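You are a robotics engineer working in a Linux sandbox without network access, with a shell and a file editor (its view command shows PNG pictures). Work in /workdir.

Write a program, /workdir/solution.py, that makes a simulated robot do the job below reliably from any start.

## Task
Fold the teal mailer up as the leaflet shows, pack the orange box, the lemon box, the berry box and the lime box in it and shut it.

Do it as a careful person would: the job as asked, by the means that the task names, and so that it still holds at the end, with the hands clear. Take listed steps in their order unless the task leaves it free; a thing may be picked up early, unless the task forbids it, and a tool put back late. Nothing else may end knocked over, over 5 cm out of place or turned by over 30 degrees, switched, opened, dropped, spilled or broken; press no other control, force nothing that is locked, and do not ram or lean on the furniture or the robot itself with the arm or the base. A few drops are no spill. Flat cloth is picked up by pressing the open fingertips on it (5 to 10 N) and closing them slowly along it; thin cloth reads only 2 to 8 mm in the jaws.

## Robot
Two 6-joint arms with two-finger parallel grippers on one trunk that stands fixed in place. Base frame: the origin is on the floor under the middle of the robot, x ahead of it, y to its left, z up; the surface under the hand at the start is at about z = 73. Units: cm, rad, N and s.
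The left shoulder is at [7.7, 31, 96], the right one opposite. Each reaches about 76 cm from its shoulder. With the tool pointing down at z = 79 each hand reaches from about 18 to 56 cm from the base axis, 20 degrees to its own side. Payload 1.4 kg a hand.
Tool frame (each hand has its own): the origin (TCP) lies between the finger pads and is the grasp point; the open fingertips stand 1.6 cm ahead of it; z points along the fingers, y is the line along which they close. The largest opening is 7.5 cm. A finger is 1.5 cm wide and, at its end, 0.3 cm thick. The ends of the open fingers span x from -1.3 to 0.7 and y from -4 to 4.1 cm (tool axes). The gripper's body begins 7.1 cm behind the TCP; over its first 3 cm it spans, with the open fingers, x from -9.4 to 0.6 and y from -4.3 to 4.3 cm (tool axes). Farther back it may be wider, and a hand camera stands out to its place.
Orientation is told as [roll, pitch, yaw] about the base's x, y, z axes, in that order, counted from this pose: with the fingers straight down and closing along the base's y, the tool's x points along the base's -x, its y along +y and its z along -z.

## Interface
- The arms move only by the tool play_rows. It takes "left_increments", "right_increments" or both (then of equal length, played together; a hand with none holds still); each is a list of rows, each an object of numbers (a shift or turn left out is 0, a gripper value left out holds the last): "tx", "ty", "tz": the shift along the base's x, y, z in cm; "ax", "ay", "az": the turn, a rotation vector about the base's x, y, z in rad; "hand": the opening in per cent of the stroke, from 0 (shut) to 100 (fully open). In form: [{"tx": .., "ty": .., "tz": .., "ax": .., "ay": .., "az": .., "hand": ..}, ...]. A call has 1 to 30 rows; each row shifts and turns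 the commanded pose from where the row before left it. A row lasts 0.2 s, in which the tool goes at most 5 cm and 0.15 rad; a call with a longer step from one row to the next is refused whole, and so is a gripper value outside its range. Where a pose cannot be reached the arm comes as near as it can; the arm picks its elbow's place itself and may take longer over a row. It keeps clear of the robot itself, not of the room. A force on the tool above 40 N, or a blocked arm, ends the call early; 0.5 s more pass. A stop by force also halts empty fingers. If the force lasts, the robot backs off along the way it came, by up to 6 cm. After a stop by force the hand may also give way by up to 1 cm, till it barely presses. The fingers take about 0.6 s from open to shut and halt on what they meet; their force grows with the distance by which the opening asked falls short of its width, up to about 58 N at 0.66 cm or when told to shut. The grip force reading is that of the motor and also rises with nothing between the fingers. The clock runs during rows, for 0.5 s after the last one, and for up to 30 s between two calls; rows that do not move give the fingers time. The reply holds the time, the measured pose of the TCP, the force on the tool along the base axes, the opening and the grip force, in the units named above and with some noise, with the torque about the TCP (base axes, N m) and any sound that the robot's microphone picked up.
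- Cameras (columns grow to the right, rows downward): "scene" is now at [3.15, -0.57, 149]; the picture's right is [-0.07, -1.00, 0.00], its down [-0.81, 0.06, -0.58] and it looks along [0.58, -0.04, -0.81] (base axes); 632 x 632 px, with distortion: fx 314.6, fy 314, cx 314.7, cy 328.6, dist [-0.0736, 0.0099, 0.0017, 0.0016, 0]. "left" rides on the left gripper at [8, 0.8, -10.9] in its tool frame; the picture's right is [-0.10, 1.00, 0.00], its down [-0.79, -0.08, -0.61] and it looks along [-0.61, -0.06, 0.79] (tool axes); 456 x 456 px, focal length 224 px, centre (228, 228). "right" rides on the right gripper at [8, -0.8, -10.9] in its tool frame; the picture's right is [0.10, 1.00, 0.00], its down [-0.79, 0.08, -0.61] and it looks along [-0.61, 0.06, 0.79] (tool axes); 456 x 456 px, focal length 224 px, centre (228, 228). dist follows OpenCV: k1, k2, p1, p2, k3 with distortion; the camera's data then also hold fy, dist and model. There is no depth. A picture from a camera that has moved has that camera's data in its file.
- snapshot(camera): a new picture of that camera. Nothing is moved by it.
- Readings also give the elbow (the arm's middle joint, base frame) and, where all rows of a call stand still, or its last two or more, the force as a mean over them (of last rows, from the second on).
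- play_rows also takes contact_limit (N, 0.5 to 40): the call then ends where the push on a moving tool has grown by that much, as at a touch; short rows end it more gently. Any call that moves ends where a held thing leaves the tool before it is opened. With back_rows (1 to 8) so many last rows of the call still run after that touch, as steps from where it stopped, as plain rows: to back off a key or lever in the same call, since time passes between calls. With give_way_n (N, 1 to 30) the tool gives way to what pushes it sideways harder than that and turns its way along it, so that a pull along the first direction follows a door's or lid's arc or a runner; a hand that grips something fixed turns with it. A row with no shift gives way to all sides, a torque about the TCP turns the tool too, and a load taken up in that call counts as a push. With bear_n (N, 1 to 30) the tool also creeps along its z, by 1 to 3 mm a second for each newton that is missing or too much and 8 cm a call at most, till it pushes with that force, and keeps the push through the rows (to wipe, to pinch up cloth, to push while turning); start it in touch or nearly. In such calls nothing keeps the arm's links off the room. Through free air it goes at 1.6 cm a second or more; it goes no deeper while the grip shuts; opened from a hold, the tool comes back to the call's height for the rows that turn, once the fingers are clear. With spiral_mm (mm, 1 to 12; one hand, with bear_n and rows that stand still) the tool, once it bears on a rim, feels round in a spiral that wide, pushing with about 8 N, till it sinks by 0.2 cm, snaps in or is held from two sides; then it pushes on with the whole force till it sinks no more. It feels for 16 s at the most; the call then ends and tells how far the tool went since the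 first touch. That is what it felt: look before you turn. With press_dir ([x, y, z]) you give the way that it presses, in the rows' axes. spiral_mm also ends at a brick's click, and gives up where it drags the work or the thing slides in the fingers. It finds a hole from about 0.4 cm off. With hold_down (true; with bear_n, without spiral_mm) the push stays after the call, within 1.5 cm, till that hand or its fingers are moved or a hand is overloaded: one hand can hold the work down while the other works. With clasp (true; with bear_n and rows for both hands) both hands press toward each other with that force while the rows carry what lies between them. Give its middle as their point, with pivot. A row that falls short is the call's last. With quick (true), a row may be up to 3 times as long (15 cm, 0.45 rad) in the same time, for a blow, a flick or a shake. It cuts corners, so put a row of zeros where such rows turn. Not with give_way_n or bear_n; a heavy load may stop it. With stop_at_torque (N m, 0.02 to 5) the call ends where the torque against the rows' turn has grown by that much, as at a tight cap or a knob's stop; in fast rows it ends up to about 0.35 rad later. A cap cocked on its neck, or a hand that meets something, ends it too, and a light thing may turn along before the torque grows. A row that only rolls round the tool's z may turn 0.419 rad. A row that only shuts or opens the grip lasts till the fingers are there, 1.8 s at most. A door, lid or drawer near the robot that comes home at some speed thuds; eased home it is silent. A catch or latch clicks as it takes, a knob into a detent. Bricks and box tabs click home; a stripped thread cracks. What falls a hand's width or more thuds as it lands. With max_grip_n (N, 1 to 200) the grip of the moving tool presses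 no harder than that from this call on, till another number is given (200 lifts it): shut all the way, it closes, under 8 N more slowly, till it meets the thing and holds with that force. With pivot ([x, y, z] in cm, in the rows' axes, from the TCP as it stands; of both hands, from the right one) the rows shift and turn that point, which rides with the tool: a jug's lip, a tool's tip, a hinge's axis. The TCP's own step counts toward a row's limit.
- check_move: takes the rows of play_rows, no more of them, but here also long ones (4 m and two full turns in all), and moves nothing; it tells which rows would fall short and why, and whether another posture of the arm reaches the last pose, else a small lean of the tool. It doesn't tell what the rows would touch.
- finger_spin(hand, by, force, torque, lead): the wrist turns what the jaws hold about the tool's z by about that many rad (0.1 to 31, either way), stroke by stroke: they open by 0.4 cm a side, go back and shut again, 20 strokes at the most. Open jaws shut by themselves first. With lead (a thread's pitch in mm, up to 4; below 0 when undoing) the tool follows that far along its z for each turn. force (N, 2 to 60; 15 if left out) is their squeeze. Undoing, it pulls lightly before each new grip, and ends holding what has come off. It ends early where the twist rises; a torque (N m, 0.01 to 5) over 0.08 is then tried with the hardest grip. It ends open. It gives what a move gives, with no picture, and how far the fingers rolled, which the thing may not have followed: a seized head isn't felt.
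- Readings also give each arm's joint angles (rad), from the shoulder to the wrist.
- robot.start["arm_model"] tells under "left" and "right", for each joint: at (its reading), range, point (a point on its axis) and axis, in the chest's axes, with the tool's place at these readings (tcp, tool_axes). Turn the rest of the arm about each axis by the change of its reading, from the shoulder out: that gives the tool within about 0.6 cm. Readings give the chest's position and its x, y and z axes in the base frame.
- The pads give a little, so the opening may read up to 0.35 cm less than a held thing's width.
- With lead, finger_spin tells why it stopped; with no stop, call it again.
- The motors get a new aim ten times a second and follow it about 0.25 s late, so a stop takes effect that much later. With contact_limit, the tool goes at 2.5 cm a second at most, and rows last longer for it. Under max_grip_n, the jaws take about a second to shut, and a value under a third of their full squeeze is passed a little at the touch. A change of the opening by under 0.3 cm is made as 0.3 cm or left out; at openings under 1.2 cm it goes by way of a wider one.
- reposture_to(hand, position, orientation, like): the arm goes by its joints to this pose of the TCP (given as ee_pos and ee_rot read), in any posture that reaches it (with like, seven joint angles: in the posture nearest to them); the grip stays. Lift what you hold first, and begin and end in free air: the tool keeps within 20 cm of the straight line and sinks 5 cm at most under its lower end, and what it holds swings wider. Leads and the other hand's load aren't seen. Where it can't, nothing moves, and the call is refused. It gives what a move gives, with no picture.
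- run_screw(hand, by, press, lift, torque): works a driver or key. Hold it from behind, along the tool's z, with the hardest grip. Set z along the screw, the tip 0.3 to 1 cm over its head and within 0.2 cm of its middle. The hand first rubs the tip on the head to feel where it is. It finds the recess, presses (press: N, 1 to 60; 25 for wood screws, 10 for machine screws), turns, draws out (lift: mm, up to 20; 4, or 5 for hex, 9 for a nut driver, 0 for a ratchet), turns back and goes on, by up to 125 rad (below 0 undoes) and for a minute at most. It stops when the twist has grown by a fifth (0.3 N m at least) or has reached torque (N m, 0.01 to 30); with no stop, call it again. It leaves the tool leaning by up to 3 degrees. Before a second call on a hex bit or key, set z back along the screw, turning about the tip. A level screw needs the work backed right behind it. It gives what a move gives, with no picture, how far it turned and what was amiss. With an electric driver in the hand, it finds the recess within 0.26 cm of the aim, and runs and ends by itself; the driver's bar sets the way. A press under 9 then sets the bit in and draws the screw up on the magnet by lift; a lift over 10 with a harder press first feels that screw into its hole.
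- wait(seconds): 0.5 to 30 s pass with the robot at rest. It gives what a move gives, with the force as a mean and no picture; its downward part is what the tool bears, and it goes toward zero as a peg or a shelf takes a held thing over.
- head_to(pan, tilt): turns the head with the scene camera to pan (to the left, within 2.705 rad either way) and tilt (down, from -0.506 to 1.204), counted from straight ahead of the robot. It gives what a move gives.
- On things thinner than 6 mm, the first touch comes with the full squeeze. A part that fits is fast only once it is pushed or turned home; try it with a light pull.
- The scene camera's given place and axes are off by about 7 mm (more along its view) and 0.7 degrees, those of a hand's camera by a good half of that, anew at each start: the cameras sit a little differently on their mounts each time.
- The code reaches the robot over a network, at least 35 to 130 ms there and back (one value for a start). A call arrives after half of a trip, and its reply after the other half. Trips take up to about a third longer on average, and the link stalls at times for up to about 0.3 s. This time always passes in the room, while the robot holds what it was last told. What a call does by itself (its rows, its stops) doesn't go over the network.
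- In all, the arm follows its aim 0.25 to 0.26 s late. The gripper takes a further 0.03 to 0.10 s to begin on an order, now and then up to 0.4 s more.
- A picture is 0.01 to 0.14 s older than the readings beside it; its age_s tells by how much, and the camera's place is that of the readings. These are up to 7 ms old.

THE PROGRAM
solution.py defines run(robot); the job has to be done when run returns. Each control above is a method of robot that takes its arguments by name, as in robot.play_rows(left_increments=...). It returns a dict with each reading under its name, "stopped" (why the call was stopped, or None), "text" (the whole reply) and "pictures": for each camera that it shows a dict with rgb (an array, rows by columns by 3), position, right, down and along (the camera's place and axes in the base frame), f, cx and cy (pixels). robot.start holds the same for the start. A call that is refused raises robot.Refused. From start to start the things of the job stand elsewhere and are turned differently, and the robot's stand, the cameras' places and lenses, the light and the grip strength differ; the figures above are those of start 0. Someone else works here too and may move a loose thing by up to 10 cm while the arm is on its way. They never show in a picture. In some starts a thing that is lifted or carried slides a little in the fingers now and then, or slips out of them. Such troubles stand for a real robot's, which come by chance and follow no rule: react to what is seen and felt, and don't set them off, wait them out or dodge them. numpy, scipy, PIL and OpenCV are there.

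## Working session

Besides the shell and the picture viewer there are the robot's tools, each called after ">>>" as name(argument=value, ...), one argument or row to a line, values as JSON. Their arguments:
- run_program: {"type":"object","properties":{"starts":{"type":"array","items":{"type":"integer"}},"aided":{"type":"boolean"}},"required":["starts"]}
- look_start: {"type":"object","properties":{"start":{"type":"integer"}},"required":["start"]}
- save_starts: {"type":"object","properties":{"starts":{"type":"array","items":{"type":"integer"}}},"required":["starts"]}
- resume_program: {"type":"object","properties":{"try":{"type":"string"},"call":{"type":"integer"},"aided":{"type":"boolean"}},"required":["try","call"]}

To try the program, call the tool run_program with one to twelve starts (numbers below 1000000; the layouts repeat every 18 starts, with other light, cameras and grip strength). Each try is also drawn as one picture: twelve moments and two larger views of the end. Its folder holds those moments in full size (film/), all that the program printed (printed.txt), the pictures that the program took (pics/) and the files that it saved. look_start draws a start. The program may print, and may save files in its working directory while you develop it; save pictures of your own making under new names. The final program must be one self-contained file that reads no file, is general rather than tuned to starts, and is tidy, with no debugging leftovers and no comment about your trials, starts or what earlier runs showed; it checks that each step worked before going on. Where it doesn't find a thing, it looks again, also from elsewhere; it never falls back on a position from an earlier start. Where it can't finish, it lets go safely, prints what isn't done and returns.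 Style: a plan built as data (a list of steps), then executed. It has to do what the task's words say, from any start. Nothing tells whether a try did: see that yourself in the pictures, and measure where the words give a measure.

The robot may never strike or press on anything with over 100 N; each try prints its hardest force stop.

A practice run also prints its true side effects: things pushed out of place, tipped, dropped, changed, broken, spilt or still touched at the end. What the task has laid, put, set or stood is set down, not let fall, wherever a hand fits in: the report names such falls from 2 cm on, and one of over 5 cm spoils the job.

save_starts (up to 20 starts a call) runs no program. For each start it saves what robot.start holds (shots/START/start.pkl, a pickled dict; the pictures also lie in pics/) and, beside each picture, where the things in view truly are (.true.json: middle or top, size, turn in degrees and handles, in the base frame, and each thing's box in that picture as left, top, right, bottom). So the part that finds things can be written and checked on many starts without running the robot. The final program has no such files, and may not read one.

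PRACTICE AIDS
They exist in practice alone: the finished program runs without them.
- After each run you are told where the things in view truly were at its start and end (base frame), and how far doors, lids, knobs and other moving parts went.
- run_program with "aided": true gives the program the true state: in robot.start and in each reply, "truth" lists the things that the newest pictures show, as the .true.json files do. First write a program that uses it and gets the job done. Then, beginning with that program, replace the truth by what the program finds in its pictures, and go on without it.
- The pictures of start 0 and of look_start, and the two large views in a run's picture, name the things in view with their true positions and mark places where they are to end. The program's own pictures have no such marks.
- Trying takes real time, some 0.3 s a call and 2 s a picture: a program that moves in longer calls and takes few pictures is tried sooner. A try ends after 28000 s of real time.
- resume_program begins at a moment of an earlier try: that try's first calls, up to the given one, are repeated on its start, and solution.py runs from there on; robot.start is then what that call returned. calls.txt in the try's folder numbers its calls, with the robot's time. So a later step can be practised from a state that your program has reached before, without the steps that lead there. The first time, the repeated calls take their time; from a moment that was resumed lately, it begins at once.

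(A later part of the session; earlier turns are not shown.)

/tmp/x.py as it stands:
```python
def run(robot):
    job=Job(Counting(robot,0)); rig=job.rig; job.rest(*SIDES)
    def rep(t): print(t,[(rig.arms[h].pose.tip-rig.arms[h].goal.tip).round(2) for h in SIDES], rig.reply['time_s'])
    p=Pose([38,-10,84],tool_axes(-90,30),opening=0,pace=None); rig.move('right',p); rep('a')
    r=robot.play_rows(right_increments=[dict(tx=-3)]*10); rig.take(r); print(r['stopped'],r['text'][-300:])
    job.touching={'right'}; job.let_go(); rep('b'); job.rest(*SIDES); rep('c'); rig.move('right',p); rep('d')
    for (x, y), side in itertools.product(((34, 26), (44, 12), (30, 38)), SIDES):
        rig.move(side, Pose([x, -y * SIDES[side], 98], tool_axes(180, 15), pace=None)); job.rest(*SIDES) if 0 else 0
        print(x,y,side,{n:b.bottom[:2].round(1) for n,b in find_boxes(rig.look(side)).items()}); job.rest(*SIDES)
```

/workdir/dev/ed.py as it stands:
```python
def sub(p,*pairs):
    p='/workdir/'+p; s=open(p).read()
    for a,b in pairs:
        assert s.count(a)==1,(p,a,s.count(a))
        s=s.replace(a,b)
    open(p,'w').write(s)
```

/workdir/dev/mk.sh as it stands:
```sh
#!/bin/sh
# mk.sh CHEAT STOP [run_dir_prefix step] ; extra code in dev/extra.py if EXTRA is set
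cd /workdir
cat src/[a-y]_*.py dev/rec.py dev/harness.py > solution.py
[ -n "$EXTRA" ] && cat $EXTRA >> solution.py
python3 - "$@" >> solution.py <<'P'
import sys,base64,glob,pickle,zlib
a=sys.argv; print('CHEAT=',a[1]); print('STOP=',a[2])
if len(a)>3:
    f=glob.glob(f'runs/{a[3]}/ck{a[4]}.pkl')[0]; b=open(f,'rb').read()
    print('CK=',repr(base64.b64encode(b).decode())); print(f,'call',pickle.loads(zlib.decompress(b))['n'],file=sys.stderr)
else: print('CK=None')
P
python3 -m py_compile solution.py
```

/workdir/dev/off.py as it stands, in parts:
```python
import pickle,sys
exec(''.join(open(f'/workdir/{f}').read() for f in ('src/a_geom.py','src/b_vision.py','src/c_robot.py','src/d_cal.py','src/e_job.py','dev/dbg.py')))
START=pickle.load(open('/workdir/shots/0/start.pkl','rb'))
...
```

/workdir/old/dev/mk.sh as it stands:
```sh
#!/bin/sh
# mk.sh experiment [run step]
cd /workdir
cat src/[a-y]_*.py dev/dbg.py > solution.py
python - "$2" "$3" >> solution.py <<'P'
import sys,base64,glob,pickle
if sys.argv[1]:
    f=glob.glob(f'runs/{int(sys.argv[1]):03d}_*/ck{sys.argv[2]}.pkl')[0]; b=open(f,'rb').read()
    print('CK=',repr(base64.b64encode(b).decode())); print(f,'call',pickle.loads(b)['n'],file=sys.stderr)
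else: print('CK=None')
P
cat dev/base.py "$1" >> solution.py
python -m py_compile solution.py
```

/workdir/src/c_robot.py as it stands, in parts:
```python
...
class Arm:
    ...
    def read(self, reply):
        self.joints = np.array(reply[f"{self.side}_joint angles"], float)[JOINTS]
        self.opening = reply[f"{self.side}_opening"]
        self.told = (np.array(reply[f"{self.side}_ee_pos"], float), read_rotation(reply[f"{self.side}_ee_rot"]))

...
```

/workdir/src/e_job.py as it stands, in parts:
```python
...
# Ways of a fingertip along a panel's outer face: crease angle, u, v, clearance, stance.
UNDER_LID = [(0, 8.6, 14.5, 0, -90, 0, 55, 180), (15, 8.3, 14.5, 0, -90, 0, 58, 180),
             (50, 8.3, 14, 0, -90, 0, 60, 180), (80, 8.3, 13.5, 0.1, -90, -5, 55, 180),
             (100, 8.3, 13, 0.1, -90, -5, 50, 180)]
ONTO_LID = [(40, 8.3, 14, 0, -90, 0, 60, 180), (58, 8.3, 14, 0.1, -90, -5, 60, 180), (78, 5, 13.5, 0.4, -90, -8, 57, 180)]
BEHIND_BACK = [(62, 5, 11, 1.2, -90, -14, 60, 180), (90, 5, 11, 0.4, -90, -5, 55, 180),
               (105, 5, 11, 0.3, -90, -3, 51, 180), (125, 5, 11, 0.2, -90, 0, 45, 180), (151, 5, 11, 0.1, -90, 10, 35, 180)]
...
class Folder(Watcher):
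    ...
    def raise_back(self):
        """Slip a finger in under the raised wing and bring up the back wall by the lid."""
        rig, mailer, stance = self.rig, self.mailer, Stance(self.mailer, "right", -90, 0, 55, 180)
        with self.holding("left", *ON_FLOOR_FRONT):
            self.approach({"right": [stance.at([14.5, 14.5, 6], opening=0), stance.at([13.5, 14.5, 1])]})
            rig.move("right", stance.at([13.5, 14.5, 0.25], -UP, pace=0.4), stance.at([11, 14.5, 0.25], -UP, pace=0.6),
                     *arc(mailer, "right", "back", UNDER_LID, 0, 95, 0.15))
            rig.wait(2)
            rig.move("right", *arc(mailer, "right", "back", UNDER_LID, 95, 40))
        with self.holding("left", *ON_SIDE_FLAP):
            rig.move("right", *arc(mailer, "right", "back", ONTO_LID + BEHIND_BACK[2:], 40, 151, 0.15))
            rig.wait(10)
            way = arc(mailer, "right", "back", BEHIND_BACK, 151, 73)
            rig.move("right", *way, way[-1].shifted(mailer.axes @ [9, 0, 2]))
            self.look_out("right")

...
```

```bash
cd /workdir; cat dev/rec.py dev/peek.py dev/film.py dev/show.py dev/sum.py; for s in 1 2; do echo "#### $s"; cat runs/097_start$s/log.txt | cut -c1-260; done
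```

```text
import pickle, time, base64
TRUTH={}; BOXT={}; REC=[]
SHORT={'front wall':'front','back wall':'back','lid':'lid','tuck flap':'tuck'}
for _s in SIDES:
    SHORT.update({f'{_s} front ear':f'{_s} front ear',f'{_s} back ear':f'{_s} back ear',f'{_s} outer wall':f'{_s} outer',f'{_s} wall top':f'{_s} rim',f'{_s} inner wall':f'{_s} inner',f'{_s} lid wing':f'{_s} wing'})
def truth_of(reply):
    v={}
    for t in reply.get('truth') or []:
        if t['name']=='teal mailer': v.update(x=t['centre'][0],y=t['centre'][1],yaw=t['yaw'],tilt=t['tilt'])
        elif t['name'][12:] in SHORT: v[SHORT[t['name'][12:]]]=t['now']
        elif t['name'].endswith(' box'): BOXT[t['name'][:-4]]=(*t['centre'],t['yaw'],t['tilt'])
    return v
def ab(k): return ''.join(w[0] for w in k.split()) if ' ' in k else k
def brief(v): return ' '.join(f'{ab(k)}={x:.{1 if k in "xy" else 0}f}' for k,x in v.items() if abs(x)>=2 or k=='y')
class Counting:
    def __init__(s,robot,n): s.robot,s.n,s.start,s.Refused=robot,n,robot.start,robot.Refused
    def __getattr__(s,k):
        f=getattr(s.robot,k)
        def g(**kw):
            s.n+=1; r=f(**kw); TRUTH.update(truth_of(r)); s.last=r
            if r.get('stopped') and 'left the tool' not in r['stopped']: say('     STOP',s.n,r['text'][r['text'].find('out of reach'):][:170] if 'reach' in r['stopped'] else r['stopped'][:60],*[(r[h+'_ee_pos'],r[h+'_contact_force'],r[h+'_opening']) for h in SIDES if h+'_increments' in kw])
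            if r.get('heard'): say('     heard',s.n,r['heard'])
            return r
        return g
TAG=['']; SEEN=[]
_look=Rig.look
def look(self,camera):
    v=_look(self,camera); p=self.robot.last['pictures'][camera]
    SEEN.append(list(truth_of(self.robot.last)))
    with open('rec.pkl','ab') as f:
        pickle.dump(dict(tag=TAG[0],n=self.robot.n,camera=camera,pic={k:x for k,x in p.items() if k!='rgb'},png=cv2.imencode('.png',p['rgb'])[1],joints=v.joints,told=v.told,
            position=v.position,axes=v.axes,truth=dict(TRUTH),seen=list(truth_of(self.robot.last)),boxes=dict(BOXT),errors=self.errors,
            tool={h:(a.pose.tip,a.pose.axes,a.opening) for h,a in self.arms.items()}),f)
    return v
Rig.look=look
_move2=Rig.move
def move(rig,side,*poses,**o):
    if not TAG[0].startswith(PEEK[0]) or side not in PEEK[2]: return _move2(rig,side,*poses,**o)
    for k in range(0,len(poses),PEEK[1]):
        _move2(rig,side,*poses[k:k+PEEK[1]],**o); t={}; tag=TAG[0]; TAG[0]='peek'
        for c in PEEK[3]: rig.look(c); t.update(truth_of(rig.robot.last))
        TAG[0]=tag; a=rig.arms[side]; m=gauged(TRUTH)
        say('   ',rig.robot.n,side[0],m.local(a.pose.tip).round(1),((a.pose.tip-a.goal.tip)@m.axes).round(1),'o%.1f'%a.opening,(np.array(rig.reply[side+'_contact_force'])@m.axes).round(),brief({k:v for k,v in t.items() if len(PEEK)<5 or k in PEEK[4]}))
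Rig.move=move
exec(open('/workdir/dev/lab.py').read())
# film.py run camera n0 n1 step [cols size x0 y0 w]
a=sys.argv; R=[r for r in records(a[1]) if r['camera']==a[2] and int(a[3])<=r['n']<=int(a[4])][::int(a[5])]
cols,size,x0,y0,w=map(int,a[6:11]) if len(a)>6 else (5,260,212,210,208) if a[2]=='scene' else (5,260,0,0,456)
ims=[]
for r in R:
    im=cv2.resize(view_of(r).rgb[y0:y0+w,x0:x0+w],(size,size),interpolation=cv2.INTER_CUBIC); im=(255*(im/255)**.7).astype(np.uint8)
    cv2.putText(im,str(r['n']),(3,14),0,.5,(255,0,0),1); ims.append(im)
sheet(ims,cols)
exec(open('/workdir/dev/lab.py').read())
# show.py run n... : refit and overlay
ims=[]; N=list(map(int,sys.argv[2:]))
for s in sees(sys.argv[1]):
    if any(abs(s['n']-n)<=1 for n in N):
        V=[view_of(r) for r in s['recs']]; m=fit_mailer(V,Mailer(s['before']),s['expected'],s.get('fixed',{})); ims+=crops(V,m)
        print(s['n'],s['tag'],state(m),'ERR',errs(m,s),'| fresh',*[f"{ab(k)}={s['truth'][k]:.0f}" for k in s['fresh'] if k in('front','back','lid','tuck')])
sheet([(255*(i/255)**.75).astype(np.uint8) for i in ims],3)
import sys,glob,re
# sum.py run : one line per start
for d in sorted(glob.glob(f'/workdir/runs/{sys.argv[1]}*'),key=lambda d:int(d.split('start')[1])):
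    try: L=open(d+'/log.txt').read()
    except OSError: print(d,'no log'); continue
    out=[]
    for blk in re.split(r'^== ',L,flags=re.M)[1:]:
        k=blk.split()[0]; acts=re.findall(r'^\[c\d+ t\d+\] (\S+)',blk,flags=re.M)
        s=''.join({'slide':'s','park':'p','lift_edge':'L','right_walls':'W','survey':'v'}.get(a,'x') for a in acts)
        if s not in('x','v',''): out.append(f"{k}:{s}{'!'*blk.count('!!')}")
    P=open(d+'/printed.txt').read().strip().split('\n')
    print(d.split('_start')[1],' '.join(out),'|',' '.join(p for p in P if p.startswith(('FAILED','DONE','Stopped')) or 'Error' in p)[:110],re.findall(r't(\d+)\]',L)[-1:])
#### 1
== 0 c0
[c0 t0] survey
cal [(222, 0.07), (194, 0.17), (111, 0.1), (166, 0.1), (95, 0.2), (185, 0.11)] -0.4 [ 0.5 -0.2  0. ]
== 1 c16
[c16 t31] park
[c30 t64] park
[c49 t94] park
[c69 t128] slide first
     -> rfe=2 rbe=2 x=43.5 y=1.0 yaw=-91 ERR 
[c82 t147] slide first
     -> lbe=3 lo=2 lw=2 x=41.3 y=-1.2 yaw=-91 ERR 
== 2 c95
[c95 t165] survey
cal [(222, 0.08), (197, 0.22), (111, 0.08), (165, 0.1), (97, 0.15), (184, 0.22), (262, 0.08), (132, 0.13), (199, 0.21), (262, 0.18), (218, 0.14), (110, 0.3), (207, 0.29), (263, 0.23)] -0.2 [ 0.4 -0.3  0. ]
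== 3 c115
== 4 c115
[c115 t205] lift_edge front
  o7.50 z-0.34 a0  o6.47 z-0.31 a0  o6.27 z-0.44 a14  o4.20 z-0.77 a4  o7.50 z0.22 a4     -> front=2 lfe=-1 lbe=0 lo=0 lw=-1 rbe=1 ERR 
[c130 t235] lift_edge front
  o7.47 z-0.34 a4  o6.68 z-0.32 a4  o6.60 z-0.41 a19  o6.23 z-0.41 a36  o5.42 z-0.49 a45  o7.50 z0.06 a21     -> front=25 rfe=-1 rbe=3 ERR 
== 5 c147
[c147 t264] slide flat
     -> front=27 lbe=3 rfe=-3 x=36.1 y=-1.0 yaw=-92 ERR 
[c160 t282] lift_edge right wing
  o7.45 z-0.26 a0  o7.09 z-0.29 a0  o6.84 z-0.40 a15  o6.44 z-0.39 a30  o5.75 z-0.52 a43  o7.50 z0.35 a22     -> lbe=5 rw=24 ERR lbe+5
== 6 c178
[c178 t314] raise_back
     -> back=85 lid=0 lbe=2 lw=-2 rfe=-1 rbe=0 rw=21 ERR 
== 7 c209
== 8 c209
[c209 t384] slide upright
     -> back=79 lid=2 tuck=-6 lfe=3 lw=-4 rbe=-2 x=41.6 y=-0.9 yaw=-90 ERR lw-4
== 9 c221
[c221 t402] crease_front
     -> front=92 lid=-0 rfe=1 rw=19 ERR lfe+14 lw-5 rfe+12
== 10 c243
[c243 t447] crease_ears right
     -> front=79 back=74 lfe=-10 lw=-2 rfe=90 rbe=85 ERR 
== 11 c271
[c271 t520] crease_ears left
     -> front=92 back=74 tuck=-3 lfe=6 lbe=84 lw=-6 rfe=94 rbe=83 rr=-1 ri=-1 rw=43 ERR lfe+14 lw-6 ro+25 rr-7 ri-15 rw+21 y+0.3
[c298 t592] crease_ears left
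     -> front=94 back=76 tuck=-6 lfe=16 lbe=83 lo=8 lr=2 li=2 rbe=75 rw=39 x=43.3 yaw=-93 ERR lfe+19 lw-5 rfe+4 rbe-11 ro+49 rr-6 ri-36 rw+17 y+1.5
[c314 t636] crease_ears left
     -> front=94 back=76 lfe=41 lbe=82 lw=-8 rfe=90 rbe=57 rr=1 ri=1 ERR lfe+7 lw-8 rbe-28 ro+54 rr-5 ri-38 rw+17 y+1.4
FAILED 11 could not fold the left ears in
#### 2
== 0 c0
[c0 t0] survey
cal [(219, 0.08), (200, 0.18), (143, 0.16), (158, 0.2), (189, 0.19), (198, 0.18)] 0.4 [ 1.  -0.1  0. ]
== 1 c16
[c16 t32] park
[c32 t66] park
[c52 t96] park
[c70 t124] slide first
     -> x=39.2 y=6.7 yaw=-97 ERR 
[c83 t143] slide first
     -> x=38.0 y=3.5 yaw=-97 ERR 
[c96 t161] slide first
     -> rfe=3 rbe=3 x=37.5 y=1.7 yaw=-90 ERR y-0.3
== 2 c109
[c109 t179] survey
cal [(219, 0.09), (199, 0.2), (142, 0.29), (157, 0.19), (190, 0.26), (197, 0.23), (258, 0.1), (217, 0.3), (160, 0.18), (210, 0.19), (270, 0.23), (223, 0.27), (159, 0.12), (215, 0.26), (262, 0.19)] 0.3 [ 0.7 -0.2  0. ]
== 3 c131
== 4 c131
[c131 t223] lift_edge front
  o7.46 z-0.26 a0  o6.75 z-0.29 a0  o6.49 z-0.37 a15  o4.16 z-0.73 a3  o7.47 z0.34 a3     -> front=2 rbe=1 x=36.9 ERR 
[c146 t254] lift_edge front
  o7.47 z-0.25 a3  o6.81 z-0.25 a4  o6.53 z-0.36 a19  o5.66 z-0.40 a31  o5.30 z-0.51 a41  o7.50 z0.10 a20     -> front=18 lfe=4 lbe=2 ERR 
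== 5 c162
[c162 t283] lift_edge right wing
  o7.47 z-0.44 a0  o6.41 z-0.43 a0  o6.17 z-0.75 a15  o5.75 z-0.70 a29  o5.12 z-0.66 a39  o7.50 z0.25 a19     -> front=20 lfe=2 lbe=-0 rw=21 ERR 
== 6 c180
[c180 t316] raise_back
     -> back=85 lid=0 lbe=1 lw=-1 rw=24 ERR rbe+4
== 7 c214
== 8 c214
[c214 t386] slide upright
     -> back=81 lid=-2 tuck=5 lo=2 rfe=5 rr=2 ri=2 rw=22 x=41.5 y=1.8 yaw=-90 ERR rfe+5 rbe+4
== 9 c226
[c226 t404] crease_front
     -> front=92 tuck=3 lw=-3 rfe=0 rbe=1 rr=1 ri=1 rw=18 ERR lfe+6
== 10 c245
[c245 t446] crease_ears right
     -> front=80 back=75 lfe=-2 lw=0 rfe=91 rbe=85 rw=20 ERR 
== 11 c275
[c275 t520] crease_ears left
     -> front=80 back=76 lfe=91 lbe=88 ERR 
== 12 c303
[c303 t593] flatten_wing
     -> back=84 rw=-3 ERR 
== 13 c325
[c325 t628] lift_edge right inner
  o7.49 z-0.42 a0  o6.57 z-0.42 a0  o6.53 z-0.54 a7  o6.21 z-0.41 a14     !! c337 a move was cut short: stopped in row 4 (right hand): the hel 
     -> back=83 rbe=88 rr=4 ri=4 y=2.5 ERR 
[c344 t656] lift_edge right inner
  o7.45 z-0.41 a6  o6.45 z-0.42 a6  o6.40 z-0.58 a15  o6.08 z-0.48 a23  o5.72 z-0.41 a31  o7.50 z0.25 a14     -> lfe=94 rfe=88 rr=9 ri=9 ERR lfe+4 rr+8 ri-5
[c362 t687] latch_side right
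     -> front=81 lfe=90 rbe=85 ro=51 rr=51 ri=51 rw=-5 ERR rr+16 ri-16 rw-5
[c390 t739] latch_side right
     -> front=92 back=84 tuck=-1 ro=47 rr=53 ri=52 ERR lbe+5 rr+17 ri-16 rw-6
[c422 t794] latch_side right
     -> tuck=-3 lfe=88 lbe=88 rfe=90 ro=12 rr=40 ri=40 ERR rr+13 ri-15 rw-6
FAILED 13 could not roll the right side over and latch it
```

```bash
cd /workdir; for s in 3 4 6 10; do echo "#### $s"; cat runs/097_start$s/log.txt | grep -v "^cal" | cut -c1-200; done
```

```text
#### 3
== 0 c0
[c0 t0] survey
== 1 c14
[c14 t26] park
[c31 t64] park
[c50 t98] slide first
     -> x=40.2 y=1.8 yaw=-89 ERR 
[c63 t118] slide first
     -> rbe=-1 x=41.9 y=2.0 yaw=-90 ERR 
== 2 c76
[c76 t136] survey
== 3 c94
== 4 c94
[c94 t171] lift_edge front
  o7.48 z-0.27 a0  o6.79 z-0.27 a0  o6.58 z-0.47 a0  o4.19 z-0.91 a0  o7.46 z0.19 a0     -> front=-1 lw=1 rr=2 ri=2 x=41.3 ERR 
[c108 t200] lift_edge front
  o7.46 z-0.26 a0  o6.74 z-0.26 a0  o6.67 z-0.43 a15  o4.40 z-0.86 a4  o7.46 z0.17 a4     -> front=4 tuck=2 lfe=4 lo=4 lr=-4 ERR lr-4
[c123 t222] lift_edge front
  o7.46 z-0.27 a4  o6.58 z-0.28 a4  o6.50 z-0.40 a19  o5.98 z-0.54 a33  o5.45 z-0.61 a43  o7.50 z-0.26 a22     -> front=24 rfe=-1 ERR lr-6
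== 5 c138
[c138 t249] slide flat
     -> tuck=0 lfe=1 lw=-1 rbe=3 x=36.6 y=2.0 yaw=-90 ERR lr-7
[c151 t267] lift_edge right wing
  o7.50 z-0.44 a0  o6.34 z-0.43 a0  o6.10 z-0.65 a14  o5.76 z-0.62 a28  o3.68 z-1.05 a12  o7.50 z-0.06 a12     -> front=26 lfe=-1 rw=11 ERR lr-6
== 6 c168
[c168 t295] raise_back
     -> back=27 lid=-1 tuck=-4 rbe=2 rr=-1 ri=0 rw=28 ERR lr-6
[c202 t367] raise_back
     -> back=25 lid=-0 lo=1 lr=-3 ro=3 rw=28 ERR y-0.3
[c234 t439] raise_back
     -> back=27 lid=-0 rr=-3 ri=-2 rw=32 ERR 
FAILED 6 could not raise the back wall
#### 4
== 0 c0
[c0 t0] survey
== 1 c16
[c16 t30] park
[c32 t66] park
[c47 t97] park
[c66 t127] slide first
     -> rbe=-2 x=43.1 y=2.6 yaw=-124 ERR y+0.3
[c79 t145] slide first
     -> x=41.9 y=2.4 yaw=-90 ERR 
== 2 c92
[c92 t165] survey
== 3 c110
[c110 t199] park
     !! c121 the berry box is not in the jaws 
[c126 t234] park
== 4 c143
[c143 t262] lift_edge front
  o7.49 z-0.46 a0  o6.27 z-0.46 a0  o6.21 z-0.46 a14  o4.93 z-0.76 a2  o3.84 z-1.03 a2  o7.49 z0.13 a2     -> front=2 lfe=-1 lbe=4 lw=1 rr=-1 x=41.3 y=2.0 ERR 
[c159 t284] lift_edge front
  o7.49 z-0.46 a2  o6.24 z-0.44 a2  o6.02 z-0.49 a16  o5.66 z-0.52 a29  o5.31 z-0.55 a38  o7.49 z0.30 a19     -> front=21 lfe=1 lbe=-1 lr=-0 li=-0 rbe=4 ERR 
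== 5 c177
[c177 t314] slide flat
     -> x=36.0 y=2.3 yaw=-90 ERR 
[c190 t332] lift_edge right wing
  o7.49 z-0.50 a0  o6.62 z-0.49 a1  o6.56 z-0.71 a16  o6.24 z-0.58 a30  o5.57 z-0.51 a43  o7.46 z0.17 a22     -> rw=25 ERR 
== 6 c208
[c208 t362] raise_back
     -> back=87 lid=-1 tuck=-1 lw=-4 rbe=1 rw=23 ERR 
== 7 c241
== 8 c241
[c241 t433] slide upright
     -> back=81 lbe=-2 lw=-2 rfe=2 rbe=3 x=41.6 y=2.1 yaw=-91 ERR rbe+4
== 9 c253
[c253 t450] crease_front
     -> front=19 ERR 
[c275 t494] crease_front
     -> front=19 lbe=2 rr=-1 ri=-0 ERR rbe+4
[c293 t536] crease_front
     -> front=19 tuck=2 lbe=-2 rbe=1 rr=0 ri=1 rw=21 ERR 
FAILED 9 could not crease the front wall
#### 6
== 0 c0
[c0 t0] survey
== 1 c16
[c16 t31] park
[c34 t67] park
[c53 t96] park
[c72 t123] slide first
     -> rw=-3 x=34.1 y=-1.6 yaw=-129 ERR 
[c85 t142] slide first
     -> tuck=2 lbe=1 lw=3 rw=-1 x=34.8 y=4.4 yaw=-130 ERR 
[c96 t157] slide first
     -> lbe=-1 lw=0 rr=-2 ri=-2 x=32.1 y=-1.8 yaw=-88 ERR 
== 2 c109
[c109 t175] survey
== 3 c131
== 4 c131
[c131 t219] lift_edge front
  o7.44 z-0.32 a0     STOP 139 stopped in row 6 (right hand): the force on the tool passed  ([25.65, -4.61, 75.19], [-0.8, 0.1, 2.3], 6.24)
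     !! c139 a move was cut short: stopped in row 6 (right hand): the for 
     -> front=1 tuck=0 rfe=1 rbe=2 rr=-0 ri=-0 ERR 
[c146 t246] lift_edge front
  o7.52 z-0.26 a1  o6.48 z-0.28 a1  o6.24 z-0.40 a14  o3.92 z-0.82 a0  o7.48 z0.05 a0     -> front=-1 rfe=4 ERR 
[c162 t270] lift_edge front
  o7.44 z-0.27 a0  o6.48 z-0.26 a0  o6.44 z-0.41 a14  o5.36 z-0.60 a4  o3.92 z-1.01 a4  o7.52 z0.05 a4     -> front=4 x=31.7 ERR 
[c179 t295] lift_edge front
  o7.52 z-0.24 a4  o6.64 z-0.28 a5  o6.56 z-0.37 a19  o6.24 z-0.40 a31  o4.08 z-0.86 a13  o7.52 z-0.02 a13     -> front=10 lfe=3 rr=1 ri=1 x=32.2 ERR 
[c194 t319] lift_edge front
  o7.52 z-0.28 a13  o6.80 z-0.24 a13  o6.44 z-0.33 a25  o5.84 z-0.33 a37  o5.28 z-0.53 a44  o7.52 z0.24 a23     -> front=24 lfe=1 rbe=5 ERR rbe+4
== 5 c212
[c212 t348] lift_edge right wing
  o7.48 z-0.50 a0  o6.52 z-0.51 a0  o6.44 z-0.71 a14  o4.56 z-0.88 a6  o7.52 z-0.44 a6     -> rw=9 ERR rbe+4
[c225 t370] lift_edge right wing
  o7.52 z-0.42 a6  o6.52 z-0.42 a7  o6.24 z-0.59 a19  o5.88 z-0.60 a30  o5.20 z-0.67 a41  o7.52 z0.44 a20     -> front=20 lfe=3 rbe=1 rw=23 ERR 
== 6 c243
[c243 t400] raise_back
     -> back=85 lid=-1 lbe=-3 rw=24 ERR 
== 7 c277
== 8 c277
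[c277 t472] slide upright
     -> back=78 tuck=-1 lbe=-0 rbe=3 rw=22 x=41.7 y=-1.3 yaw=-89 ERR 
== 9 c287
[c287 t488] crease_front
     -> front=92 rfe=-2 ERR lfe+10 rfe+4
== 10 c307
[c307 t530] crease_ears right
     -> front=79 back=75 lfe=-6 rfe=90 rbe=88 ERR 
== 11 c334
[c334 t602] crease_ears left
     -> front=82 back=75 lid=-2 tuck=4 lfe=91 lbe=93 ERR lfe+5
== 12 c361
[c361 t674] flatten_wing
     -> back=86 tuck=2 lw=-2 rfe=94 rbe=92 rw=-3 ERR lfe+4 rfe+5 rbe+6
== 13 c381
[c381 t707] lift_edge right inner
  o7.48 z-0.40 a0  o6.88 z-0.41 a0  o6.80 z-0.66 a8  o6.52 z-0.49 a16     !! c393 a move was cut short: stopped in row 4 (right hand): the hel 
     -> back=83 rbe=90 rr=6 ri=6 rw=-1 x=41.2 y=-0.7 ERR lfe+4 lbe+5 rr+5
[c400 t736] lift_edge right inner
  o7.48 z-0.43 a9  o6.64 z-0.41 a9  o6.60 z-0.61 a18  o6.28 z-0.48 a28  o5.92 z-0.54 a34  o7.52 z-0.02 a16     -> lid=-3 tuck=3 lbe=89 rfe=91 rbe=86 rr=10 ri=10 ERR lfe+4 rr+8 ri-7
[c418 t766] latch_side right
     heard 441 click
     -> front=94 back=90 lfe=92 rfe=89 rbe=84 ro=89 rr=89 ri=89 rw=-3 ERR lfe+6
== 14 c448
[c448 t819] lift_edge left inner
  o7.48 z-0.50 a0  o6.84 z-0.48 a0  o6.56 z-0.55 a9  o6.48 z-0.57 a15     !! c460 a move was cut short: stopped in row 4 (left hand): the held 
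     -> front=90 back=91 lfe=89 lbe=83 lr=2 li=3 rbe=90 rw=-1 y=-1.2 yaw=-85 ERR 
[c467 t848] lift_edge left inner
  o7.48 z-0.54 a3  o6.48 z-0.47 a4  o6.44 z-0.60 a12  o6.12 z-0.55 a19  o5.28 z-0.68 a22  o7.48 z-0.02 a9     -> front=92 lfe=81 lbe=89 lr=5 li=5 y=-1.6 ERR lfe-6 li-4
[c484 t878] lift_edge left inner
  o7.48 z-0.43 a9  o6.80 z-0.46 a9  o6.72 z-0.62 a17  o6.16 z-0.56 a27  o5.48 z-0.68 a33  o7.48 z0.21 a15     -> lfe=79 lbe=87 lr=7 li=7 lw=-3 rw=-2 ERR lfe-8 lr+6 li-8
[c500 t906] latch_side left
     heard 523 click
     -> front=90 lid=-1 lfe=91 lbe=92 lo=84 lr=87 li=87 lw=-1 ERR lo-6 lr-7
== 15 c530
[c530 t958] pack orange
     -> lid=0 lbe=90 lo=90 lr=90 li=90 lw=1 rw=2 ERR 
== 16 c557
[c557 t995] pack lemon
     -> lw=-1 rw=0 ERR 
== 17 c583
[c583 t1034] slide upright
     -> x=41.3 y=-1.0 yaw=-90 ERR 
[c598 t1056] pack berry
     -> x=41.7 ERR 
== 18 c625
[c625 t1091] pack lime
     ->  ERR 
== 19 c653
[c653 t1128] crease_wings
     -> lid=2 lw=67 rw=57 ERR lw+4 rw-5
== 20 c672
[c672 t1172] crease_tuck
     -> lid=-9 tuck=62 lw=65 x=42.2 ERR 
== 21 c694
[c694 t1219] lower_lid
     -> lid=16 tuck=57 lw=67 rw=22 x=37.7 y=-4.2 yaw=-76 ERR tuck-5 rw-45 yaw-1.8
[c714 t1257] slide upright
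     -> lid=13 tuck=61 lw=61 rw=52 x=43.0 y=-1.7 yaw=-100 ERR tuck-4 rw-15
[c729 t1281] slide upright
     -> lid=11 rw=65 x=43.2 y=-0.3 yaw=-92 ERR tuck-4
[c741 t1300] slide upright
     -> tuck=59 rw=60 x=43.2 y=-1.1 yaw=-92 ERR tuck-5 rw-7
[c757 t1322] slide upright
     -> tuck=61 x=43.2 y=-1.1 yaw=-91 ERR rw-6
[c773 t1344] slide upright
     -> tuck=62 lw=57 rw=70 x=43.0 y=-1.3 yaw=-90 ERR lw-7
[c785 t1363] slide upright
     -> lw=59 x=43.2 y=-1.2 yaw=-90 ERR lw-4 rw+4
[c799 t1384] slide upright
     -> lw=61 rw=68 x=43.2 y=-1.0 yaw=-91 ERR 
[c815 t1406] slide upright
     -> lw=59 x=43.2 y=-1.2 yaw=-90 ERR lw-5
[c831 t1428] slide upright
     -> lw=61 rw=62 x=43.2 y=-1.2 yaw=-91 ERR rw-4
[c847 t1451] slide upright
     -> x=43.2 y=-1.2 yaw=-91 ERR rw-5
[c863 t1473] slide upright
     -> tuck=65 x=43.5 y=-1.0 yaw=-92 ERR rw-4
[c879 t1495] slide upright
     -> tuck=62 lw=60 rw=70 x=43.5 y=-1.2 yaw=-91 ERR 
[c895 t1518] slide upright
     -> x=43.2 y=-1.3 yaw=-91 ERR lw-4
[c911 t1539] slide upright
     -> x=43.4 y=-1.2 yaw=-91 ERR lw-4 rw+5
FAILED 21 could not slide the mailer to its place
#### 10
== 0 c0
[c0 t0] survey
== 1 c18
[c18 t36] park
[c38 t77] park
[c57 t108] slide first
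     -> x=46.9 y=-11.1 yaw=40 ERR x+0.3
[c70 t127] slide first
     -> lfe=2 x=44.3 y=-10.8 yaw=15 ERR 
[c83 t146] slide first
     -> front=5 lfe=6 lbe=6 lo=4 lr=-7 li=-7 lw=4 rfe=3 rbe=3 ro=4 x=42.1 y=-11.3 yaw=-7 ERR front+5 lfe+6 lbe+6 lr-7 x-0.7 yaw-2.0
[c96 t166] slide first
     -> lfe=2 lbe=4 lo=6 lr=-4 lw=2 rr=-2 ri=-2 rw=2 x=41.2 y=-10.8 yaw=-24 ERR front+5
[c109 t186] slide first
     -> lbe=2 lo=4 lr=-1 x=38.3 y=-9.2 yaw=-51 ERR front+4 li-5
[c122 t207] slide first
     -> front=2 tuck=-1 rw=0 x=35.6 y=-4.3 yaw=-92 ERR li-5 x+0.3
== 2 c135
[c135 t227] survey
== 3 c155
== 4 c155
[c155 t267] lift_edge front
  o7.44 z-0.31 a0  o6.77 z-0.33 a1  o6.70 z-0.34 a15  o4.80 z-0.69 a5  o3.74 z-1.02 a5  o7.49 z-0.02 a5     -> front=2 lo=0 li=-0 rbe=0 ro=0 rr=1 ri=1 x=35.1 ERR 
[c171 t300] lift_edge front
  o7.49 z-0.35 a5  o6.53 z-0.31 a7  o6.17 z-0.35 a21  o5.57 z-0.44 a34  o5.18 z-0.48 a44  o7.46 z0.12 a17     -> front=13 ERR 
== 5 c189
[c189 t332] lift_edge right wing
  o7.44 z-0.37 a1  o6.50 z-0.34 a1  o6.43 z-0.55 a15  o6.07 z-0.46 a30  o5.40 z-0.66 a42  o7.49 z0.03 a21     -> rw=25 ERR 
== 6 c207
[c207 t364] raise_back
     -> back=84 lid=2 tuck=2 lbe=2 rw=24 ERR 
== 7 c239
== 8 c239
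[c239 t436] slide upright
     -> front=17 back=79 lid=0 lbe=0 rbe=3 x=41.6 y=-5.2 yaw=-91 ERR rbe+4
== 9 c251
[c251 t453] crease_front
     -> front=80 back=78 tuck=0 lfe=0 rbe=0 ro=2 x=42.4 yaw=-85 ERR rfe+4
== 10 c271
[c271 t496] crease_ears right
     -> front=73 back=73 rfe=90 rbe=86 ERR 
== 11 c300
[c300 t570] crease_ears left
     !! c317 the left hand cannot reach [34.7  6.1 74.7] 
     -> front=70 back=75 tuck=-2 lfe=-0 lbe=91 ro=4 rr=-3 ri=-3 x=41.2 y=-8.0 ERR 
[c324 t622] slide upright
     -> front=72 tuck=2 rfe=93 rbe=88 rr=-4 ri=-4 rw=24 x=41.6 y=-5.5 yaw=-90 ERR rfe+5 rr-4 ri-4
[c336 t638] crease_ears left
     -> front=72 back=75 lfe=83 lbe=90 rfe=91 ERR lfe-4
== 12 c358
[c358 t686] flatten_wing
     -> back=86 lfe=93 rfe=93 rw=-1 ERR lfe+6 rfe+5
== 13 c380
[c380 t722] right_walls
     -> front=73 back=86 tuck=2 rfe=91 ERR lfe+7 ri-4
[c401 t753] right_walls
     -> front=79 back=85 tuck=-0 lfe=92 rbe=88 rr=-2 ri=-2 ERR lfe+5
[c419 t782] right_walls
     -> front=79 back=85 tuck=2 lfe=94 rfe=93 ERR lfe+7 rfe+5
FAILED 13 could not set the walls upright
```

```bash
cd /workdir; grep -n "" runs/097_start3/calls.txt | sed -n 166,172p | cut -c1-150; (cat dev/peek.py; echo "PEEK=('raise_back',3,['right'],['scene'],('back','lid','right wing','x','y','yaw'))"; echo "PLAN[6]=PLAN[6]._replace(tries=1)") > /tmp/x.py; EXTRA=/tmp/x.py sh dev/mk.sh 0 7 097_start3 6; cat dev/lab.py dev/geo.py
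```

```text
166:166 294.9 s snapshot
167:167 295.1 s snapshot
168:168 295.2 s snapshot
169:169 300.3 s play_rows
170:170 300.4 s snapshot
171:171 302.2 s play_rows
172:172 303.0 s play_rows
import pickle,sys,glob,time,json
for _f in sorted(glob.glob('/workdir/src/[a-y]_*.py')): exec(compile(open(_f).read(),_f,'exec'))
def records(run):
    out=[]
    for d in sorted(glob.glob(f'/workdir/runs/{run}*')):
        try: f=open(d+'/rec.pkl','rb')
        except OSError: continue
        while True:
            try: r=pickle.load(f)
            except EOFError: break
            r['run']=d.split('/')[-1]; out.append(r)
    return out
def view_of(r):
    v=View(r['camera'],dict(r['pic'],rgb=cv2.imdecode(r['png'],1))); v.joints,v.told,v.position,v.axes=r['joints'],r['told'],r['position'],r['axes']; return v
def sheet(ims,cols,path='/tmp/g.png'):
    ims=list(ims); ims+=[ims[0]*0]*(-len(ims)%cols)
    cv2.imwrite(path,np.vstack([np.hstack(ims[i:i+cols]) for i in range(0,len(ims),cols)])[...,::-1])
def overlay(v,m,sc=1):
    im=cv2.resize(v.rgb,None,fx=sc,fy=sc,interpolation=cv2.INTER_CUBIC)
    for O in m.outlines().values():
        D=np.vstack([np.linspace(a,b,8) for a,b in zip(O,np.roll(O,-1,0))])
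        if ((D-v.position)@v.axes[:,2]).min()>1: cv2.polylines(im,[np.round(((v.project(D)+.5)*sc-.5)*16).astype(np.int32)],True,(255,0,0),1,cv2.LINE_AA,4)
    return im
def ab(k): return ''.join(w[0] for w in k.split()) if ' ' in k else k
def sees(run):
    for d in sorted(glob.glob(f'/workdir/runs/{run}*')):
        R={r['n']:r for r in records(d.split('/')[-1]) if r['run']==d.split('/')[-1]}
        try: f=open(d+'/see.pkl','rb')
        except OSError: continue
        while True:
            try: s=pickle.load(f)
            except EOFError: break
            s['recs']=[R[n] for n in range(s['n']-2,s['n']+1)]; s['fresh']={k for r in s['recs'] for k in r['seen']}; s['run']=d.split('/')[-1]
            yield s
def errs(m,s,lim=3):
    return ' '.join(f'{ab(k)}{wrap(m[k]-x):+.{2 if k in ("x","y") else 1 if k=="yaw" else 0}f}' for k,x in (s['truth'] or {}).items() if k in s['fresh'] and abs(wrap(m[k]-x))>(0.1 if k in 'xy' else 0.6 if k=='yaw' else lim))
def state(m): return ' '.join(f'{ab(k)}={x:.0f}' for k,x in m.values.items() if abs(x)>=3 and k not in PLACE)
def crops(views,m,size=400):
    out=[]
    for v in views:
        im=overlay(v,m,3) if m else cv2.resize(v.rgb,None,fx=3,fy=3,interpolation=cv2.INTER_CUBIC)
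        P=np.vstack(list((m or M0).outlines().values())); p=v.project(P); c=(p.min(0)+p.max(0))/2*3; h=np.ptp(p,axis=0).max()*1.5+30
        im=cv2.resize(cv2.getRectSubPix(im,(int(2*h),)*2,tuple(c)),(size,size),interpolation=cv2.INTER_AREA)
        out.append(im if v.camera=='scene' else im[::-1,::-1])
    return out
exec(open('/workdir/dev/lab.py').read())
src=open('/workdir/dev/off.py').read(); exec(src[src.index("START="):src.index("import json,glob")])
def allpts(h,pose,op,skip=()):
    C,q=cloud(h,pose,op); return np.vstack([v for k,v in C.items() if k not in skip]),q
def margin(h,q):
    if q is None: return -99
    lo,hi=ARMS[h].chain.limits.T; lo=lo.copy(); lo[2]=.35; return np.degrees(np.minimum(q-lo,hi-q)).min()runs/097_start3/ck6.pkl call 168
```

>>> resume_program(
  try="097_start3",
  call=168,
  aided=true,
)

```text
start 3: the program ran to its end; ended at 384 s after 82 calls; force stops 0; side effects: none; picture: runs/098_start3/film.png
truly, at the start (base frame, cm): teal mailer middle [43.3, -1.9, 73.1], turned -56.0 degrees; orange box middle [56.4, 30.6, 73.9], turned -11.0 degrees; teal mailer inside top [43.6, -1.6, 73.2], turned -56.0 degrees; lemon box middle [47.3, -26.7, 73.9], turned -168.0 degrees; berry box middle [69.2, 22.3, 73.9], turned 143.0 degrees; lime box middle [60.8, -21.5, 73.9], turned -82.0 degrees; teal mailer left inner wall middle [34.2, 11.5, 73.1], turned to -0.0 degrees (shut 90.0, open 0.0); teal mailer left wall top middle [35.7, 9.3, 73.1], turned to -0.0 degrees (shut 90.0, open 0.0); teal mailer left outer wall middle [37.2, 7.1, 73.1], turned to -0.0 degrees (shut 90.0, open 0.0); teal mailer left back ear middle [43.6, 10.6, 73.1], turned to 0.0 degrees (shut 90.0, open 0.0); teal mailer left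 front ear middle [31.6, 2.5, 73.1], turned to -0.0 degrees (shut 90.0, open 0.0); teal mailer left lid wing middle [50.4, 14.1, 73.1], turned to 0.0 degrees (shut 90.0, open 0.0); teal mailer front wall middle [37.2, -6.0, 73.1], turned to 0.0 degrees (shut 90.0, open 0.0); teal mailer back wall middle [49.4, 2.3, 73.1], turned to -0.0 degrees (shut 90.0, open 0.0); teal mailer lid middle [55.4, 6.4, 73.1], turned to -0.0 degrees (shut 90.0, open 0.0); teal mailer right front ear middle [43.0, -14.3, 73.1], turned to -0.0 degrees (shut 90.0, open 0.0)
truly, at the end (base frame, cm): teal mailer middle [36.5, 2.0, 73.1], turned -88.0 degrees; orange box middle [56.4, 30.6, 73.9], turned -11.0 degrees; teal mailer inside top [36.9, 2.1, 73.2], turned -88.0 degrees; lemon box middle [47.3, -26.7, 73.9], turned -168.0 degrees; berry box middle [38.6, 30.0, 73.9], turned -180.0 degrees; lime box middle [38.7, -32.7, 73.9], turned 0.0 degrees; flask cup middle [52.5, -60.0, 89.6], turned -90.0 degrees; cracked liner middle [54.5, -44.0, 81.7], turned 90.0 degrees; teal mailer left inner wall middle [36.0, 18.2, 73.1], turned to 0.2 degrees (shut 90.0, open 0.0); flask casing middle [52.5, -60.0, 80.5], turned -90.0 degrees; teal mailer left wall top middle [36.1, 15.6, 73.1], turned to -0.2 degrees (shut 90.0, open 0.0); mill crank middle [54.0, 55.3, 76.1], turned -90.0 degrees; teal mailer left front ear middle [29.1, 12.0, 74.0], turned to 0.1 degrees (shut 90.0, open 0.0); teal mailer right inner wall middle [36.9, -14.1, 73.1], turned to -0.0 degrees (shut 90.0, open 0.0); ring burr middle [48.5, 63.5, 74.3], turned -120.0 degrees; teal mailer left outer wall middle [36.2, 12.8, 73.1], turned to 0.0 degrees (shut 90.0, open 0.0)
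truly, parts that move: teal mailer left inner wall turns from 90 (shut) to 0 (open) degrees: -0 at the start, -0 to 0.2 on the way, 0.2 at the end; teal mailer left wall top turns from 90 (shut) to 0 (open) degrees: -0 at the start, -0.2 to -0 on the way, -0.2 at the end; teal mailer left outer wall turns from 90 (shut) to 0 (open) degrees: -0 at the start, -0.1 to 0.2 on the way, 0 at the end; teal mailer left back ear turns from 90 (shut) to 0 (open) degrees: 0 at the start, -0.1 to 0.2 on the way, 0.2 at the end; teal mailer left front ear turns from 90 (shut) to 0 (open) degrees: -0 at the start, -0 to 0.1 on the way, 0.1 at the end; teal mailer left lid wing turns from 90 (shut) to 0 (open) degrees: 0 at the start, -0.1 to 0.2 on the way, 0.2 at the end; teal mailer front wall turns from 90 (shut) to 0 (open) degrees: 0 at the start, 0 to 43.3 on the way, 21.7 at the end; teal mailer back wall turns from 90 (shut) to 0 (open) degrees: -0 at the start, -0.2 to 58.9 on the way, 20 at the end
FAILED 6 could not raise the back wall
c 250 cpu 6 {}
```

```bash
cd /workdir; cat runs/098_start3/log.txt | cut -c1-170; python3 dev/film.py 098 scene 0 999 1 6 220 232 150 260
```

```text
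== 6 c169
[c169 t295] raise_back
    183 r [ 9.1 14.7  0.3] [0.4 0.3 0. ] o0.0 [ 2.  4. -1.] x=36.4 y=2.1 yaw=-89 rw=29
    185 r [ 9.1 14.1  2.2] [ 0.4  0.2 -0.2] o0.0 [ 0.  3. -3.] x=36.5 y=2.1 yaw=-88 rw=36 lid=2 back=7
    187 r [ 9.  13.   4.1] [ 0.3  0.2 -0.4] o0.0 [ 1.  3. -4.] x=36.5 y=2.1 yaw=-88 rw=40 lid=6 back=16
    189 r [ 8.9 11.7  5.9] [ 0.3  0.4 -0.4] o0.0 [ 2.  5. -2.] x=36.5 y=2.1 yaw=-88 rw=42 lid=6 back=30
    191 r [8.9 9.8 7.4] [ 0.3  0.4 -0.2] o0.0 [ 1.  4. -2.] x=36.5 y=2.1 yaw=-88 rw=46 lid=6 back=44
    193 r [8.8 7.7 8.4] [0.1 0.4 0.1] o0.0 [ 1.  4. -1.] x=36.4 y=2.1 yaw=-88 rw=51 lid=6 back=59
    195 r [8.5 5.2 8.7] [-0.2  0.1  0.2] o0.0 [ 1.  4. -2.] x=36.4 y=2.1 yaw=-88 rw=31
    197 r [8.4 3.5 8.6] [-0.2 -0.3  0.3] o0.0 [-0.  2. -1.] x=36.4 y=2.1 yaw=-88 rw=31
    200 r [8.3 5.5 9. ] [-0.3  0.5  0.5] o0.0 [-1. -4.  0.] x=36.5 y=2.1 yaw=-88 rw=31 back=20
    202 r [8.4 7.6 9. ] [-0.2  0.5  0.6] o0.0 [-0.  0.  1.] x=36.5 y=2.1 yaw=-88 rw=31 back=20
    204 r [8.5 9.5 8.3] [-0.2  0.3  0.6] o0.0 [-0. -3.  0.] x=36.5 y=2.1 yaw=-88 rw=31 back=20
    206 r [ 8.6 11.4  7.1] [-0.1  0.3  0.6] o0.0 [-1. -6.  2.] x=36.5 y=2.1 yaw=-88 rw=31 back=20
    208 r [ 8.5 11.9  6.6] [-0.2  0.2  0.5] o0.0 [-0. -3.  1.] x=36.5 y=2.1 yaw=-88 rw=31 back=20
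    216 r [ 8.4 10.3  7.3] [-0.2 -0.   0.3] o0.0 [-0. -2. -1.] x=36.5 y=2.1 yaw=-88 rw=31 back=20
    218 r [7.4 8.3 8.4] [-0.2  0.   0.3] o0.0 [ 0.  2. -1.] x=36.5 y=2.1 yaw=-88 rw=31 back=20
    220 r [5.1 6.  8.7] [-0.3 -0.2  0.3] o0.0 [1. 2. 0.] x=36.5 y=2.1 yaw=-88 rw=31 back=20
    222 r [5.  3.9 7.6] [-0.3 -0.4  0.3] o0.0 [ 0.  2. -0.] x=36.5 y=2.1 yaw=-88 back=20 rw=31
    224 r [5.  2.3 6.3] [-0.2 -0.6  0.3] o0.0 [-0.  2. -1.] x=36.5 y=2.1 yaw=-88 back=20 rw=31
    226 r [5.1 0.9 5.3] [-0.2 -0.6 -0.1] o0.0 [-0.  2. -2.] x=36.5 y=2.1 yaw=-88 back=20
    228 r [ 5.2 -0.3  4.2] [-0.  -0.8 -0.2] o0.0 [-0.  1. -2.] x=36.5 y=2.1 yaw=-88 back=20
    230 r [ 5.5 -1.   2.9] [ 0.2 -0.8 -0.3] o0.0 [ 0.  2. -1.] x=36.5 y=2.1 yaw=-88
    233 r [4.8 0.6 4.6] [-0.3  0.4  0.6] o0.0 [ 1. -4.  1.] x=36.5 y=2.0 yaw=-88 back=20
    235 r [4.8 1.6 5.6] [-0.3  0.5  0.5] o0.0 [ 1. -4.  1.] x=36.5 y=2.0 yaw=-88 back=20
    237 r [4.8 2.9 6.3] [-0.4  0.4  0.5] o0.0 [-1. -4.  2.] x=36.5 y=2.0 yaw=-88 back=20 rw=31
    239 r [4.9 4.2 6.7] [-0.3  0.3  0.5] o0.0 [-0. -4.  1.] x=36.5 y=2.0 yaw=-88 back=20 rw=31
    241 r [5.1 5.9 6.6] [-0.1  0.3  0.5] o0.0 [ 0. -3.  1.] x=36.5 y=2.0 yaw=-88 rw=31 back=20
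    243 r [14.2  7.2  8.5] [-0.1  0.6  0.8] o0.0 [-0. -3.  0.] x=36.5 y=2.0 yaw=-88 rw=31
     -> front=25 back=20 lid=-1 lbe=3 lo=5 lr=-6 li=-2 lw=3 rfe=2 rbe=4 rr=3 ri=3 rw=35 x=36.6 y=1.7 yaw=-89 ERR lo+5 lr-5 rw+4
FAILED 6 could not raise the back wall
```

View /tmp/g.png

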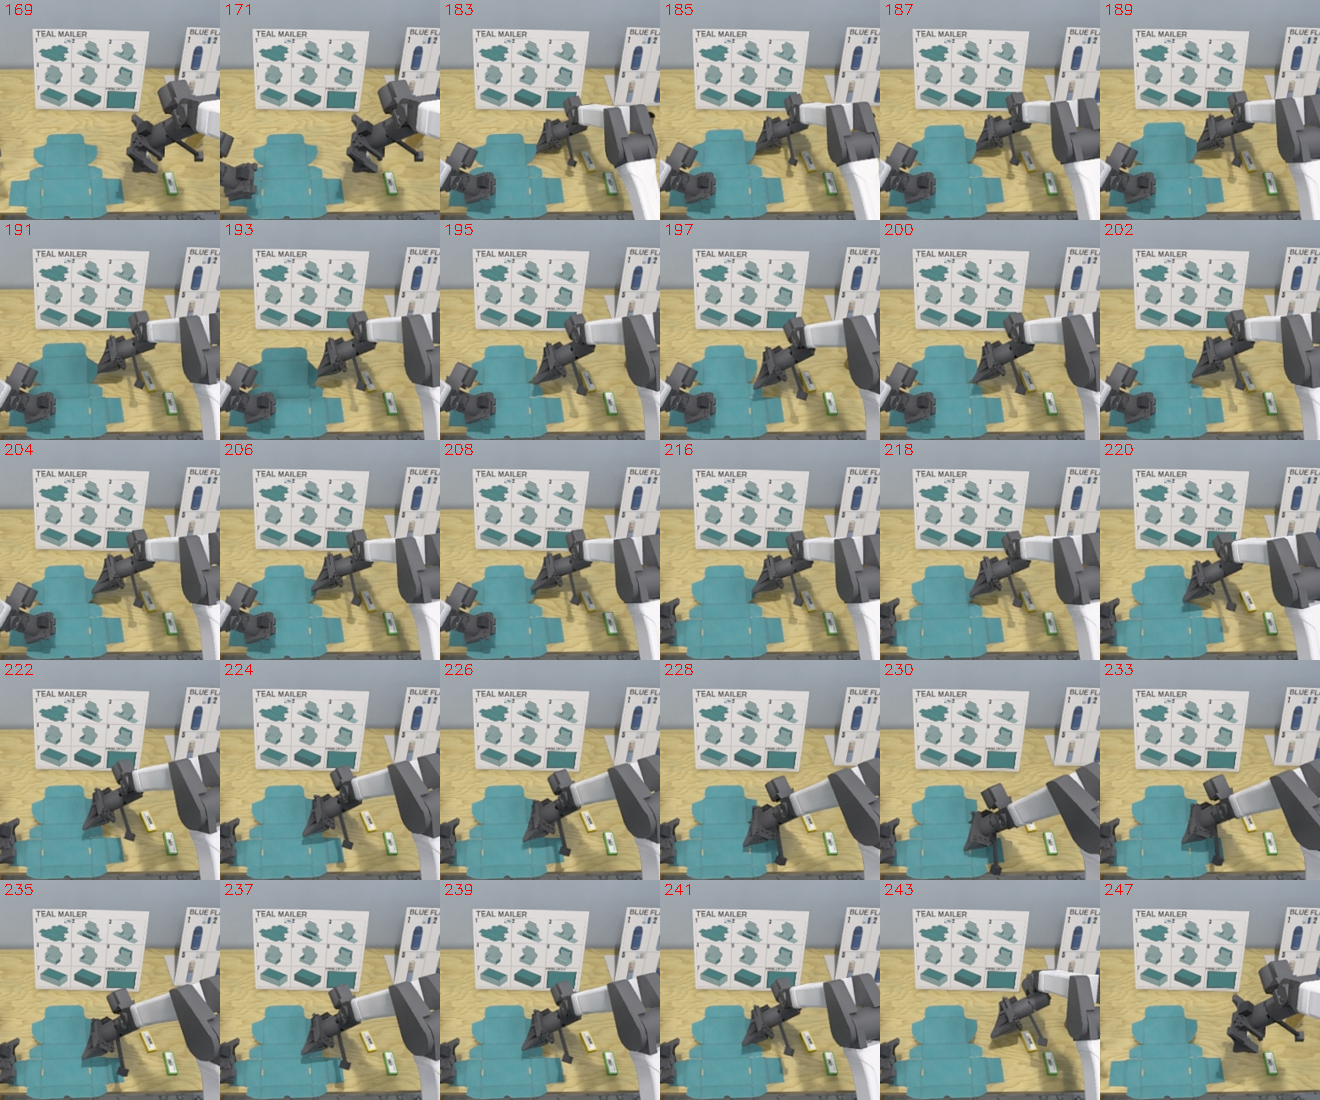

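```bash
cd /workdir; python3 - <<'E'
exec(open('dev/ed.py').read())
sub('src/e_job.py',('''UNDER_LID = [(0, 8.6, 14.5, 0, -90, 0, 55, 180), (15, 8.3, 14.5, 0, -90, 0, 58, 180),
             (50, 8.3, 14, 0, -90, 0, 60, 180), (80, 8.3, 13.5, 0.1, -90, -5, 55, 180),
             (100, 8.3, 13, 0.1, -90, -5, 50, 180)]
ONTO_LID = [(40, 8.3, 14, 0, -90, 0, 60, 180), (58, 8.3, 14, 0.1, -90, -5, 60, 180), (78, 5, 13.5, 0.4, -90, -8, 57, 180)]
''','''UNDER_LID = [(0, 8.6, 14.5, 0, -90, 0, 55, 180), (8, 7.8, 14.5, 0.3, -90, 0, 57, 180), (20, 6.5, 14.5, 0.9, -90, 0, 60, 180),
             (50, 5.5, 14, 1.0, -90, -5, 60, 180), (78, 5.3, 13.5, 0.4, -90, -8, 57, 180), (95, 5.3, 13, 0.3, -90, -5, 53, 180)]
'''),('ONTO_LID + BEHIND_BACK[2:]','UNDER_LID[:-1] + BEHIND_BACK[2:]'))
E
(cat dev/peek.py; echo "PEEK=('raise_back',4,['right'],['scene'],('back','lid','right wing','x','y','yaw'))"; echo "PLAN[6]=PLAN[6]._replace(tries=1)") > /tmp/x.py; EXTRA=/tmp/x.py sh dev/mk.sh 0 7 097_start3 6
```

```text
runs/097_start3/ck6.pkl call 168
```

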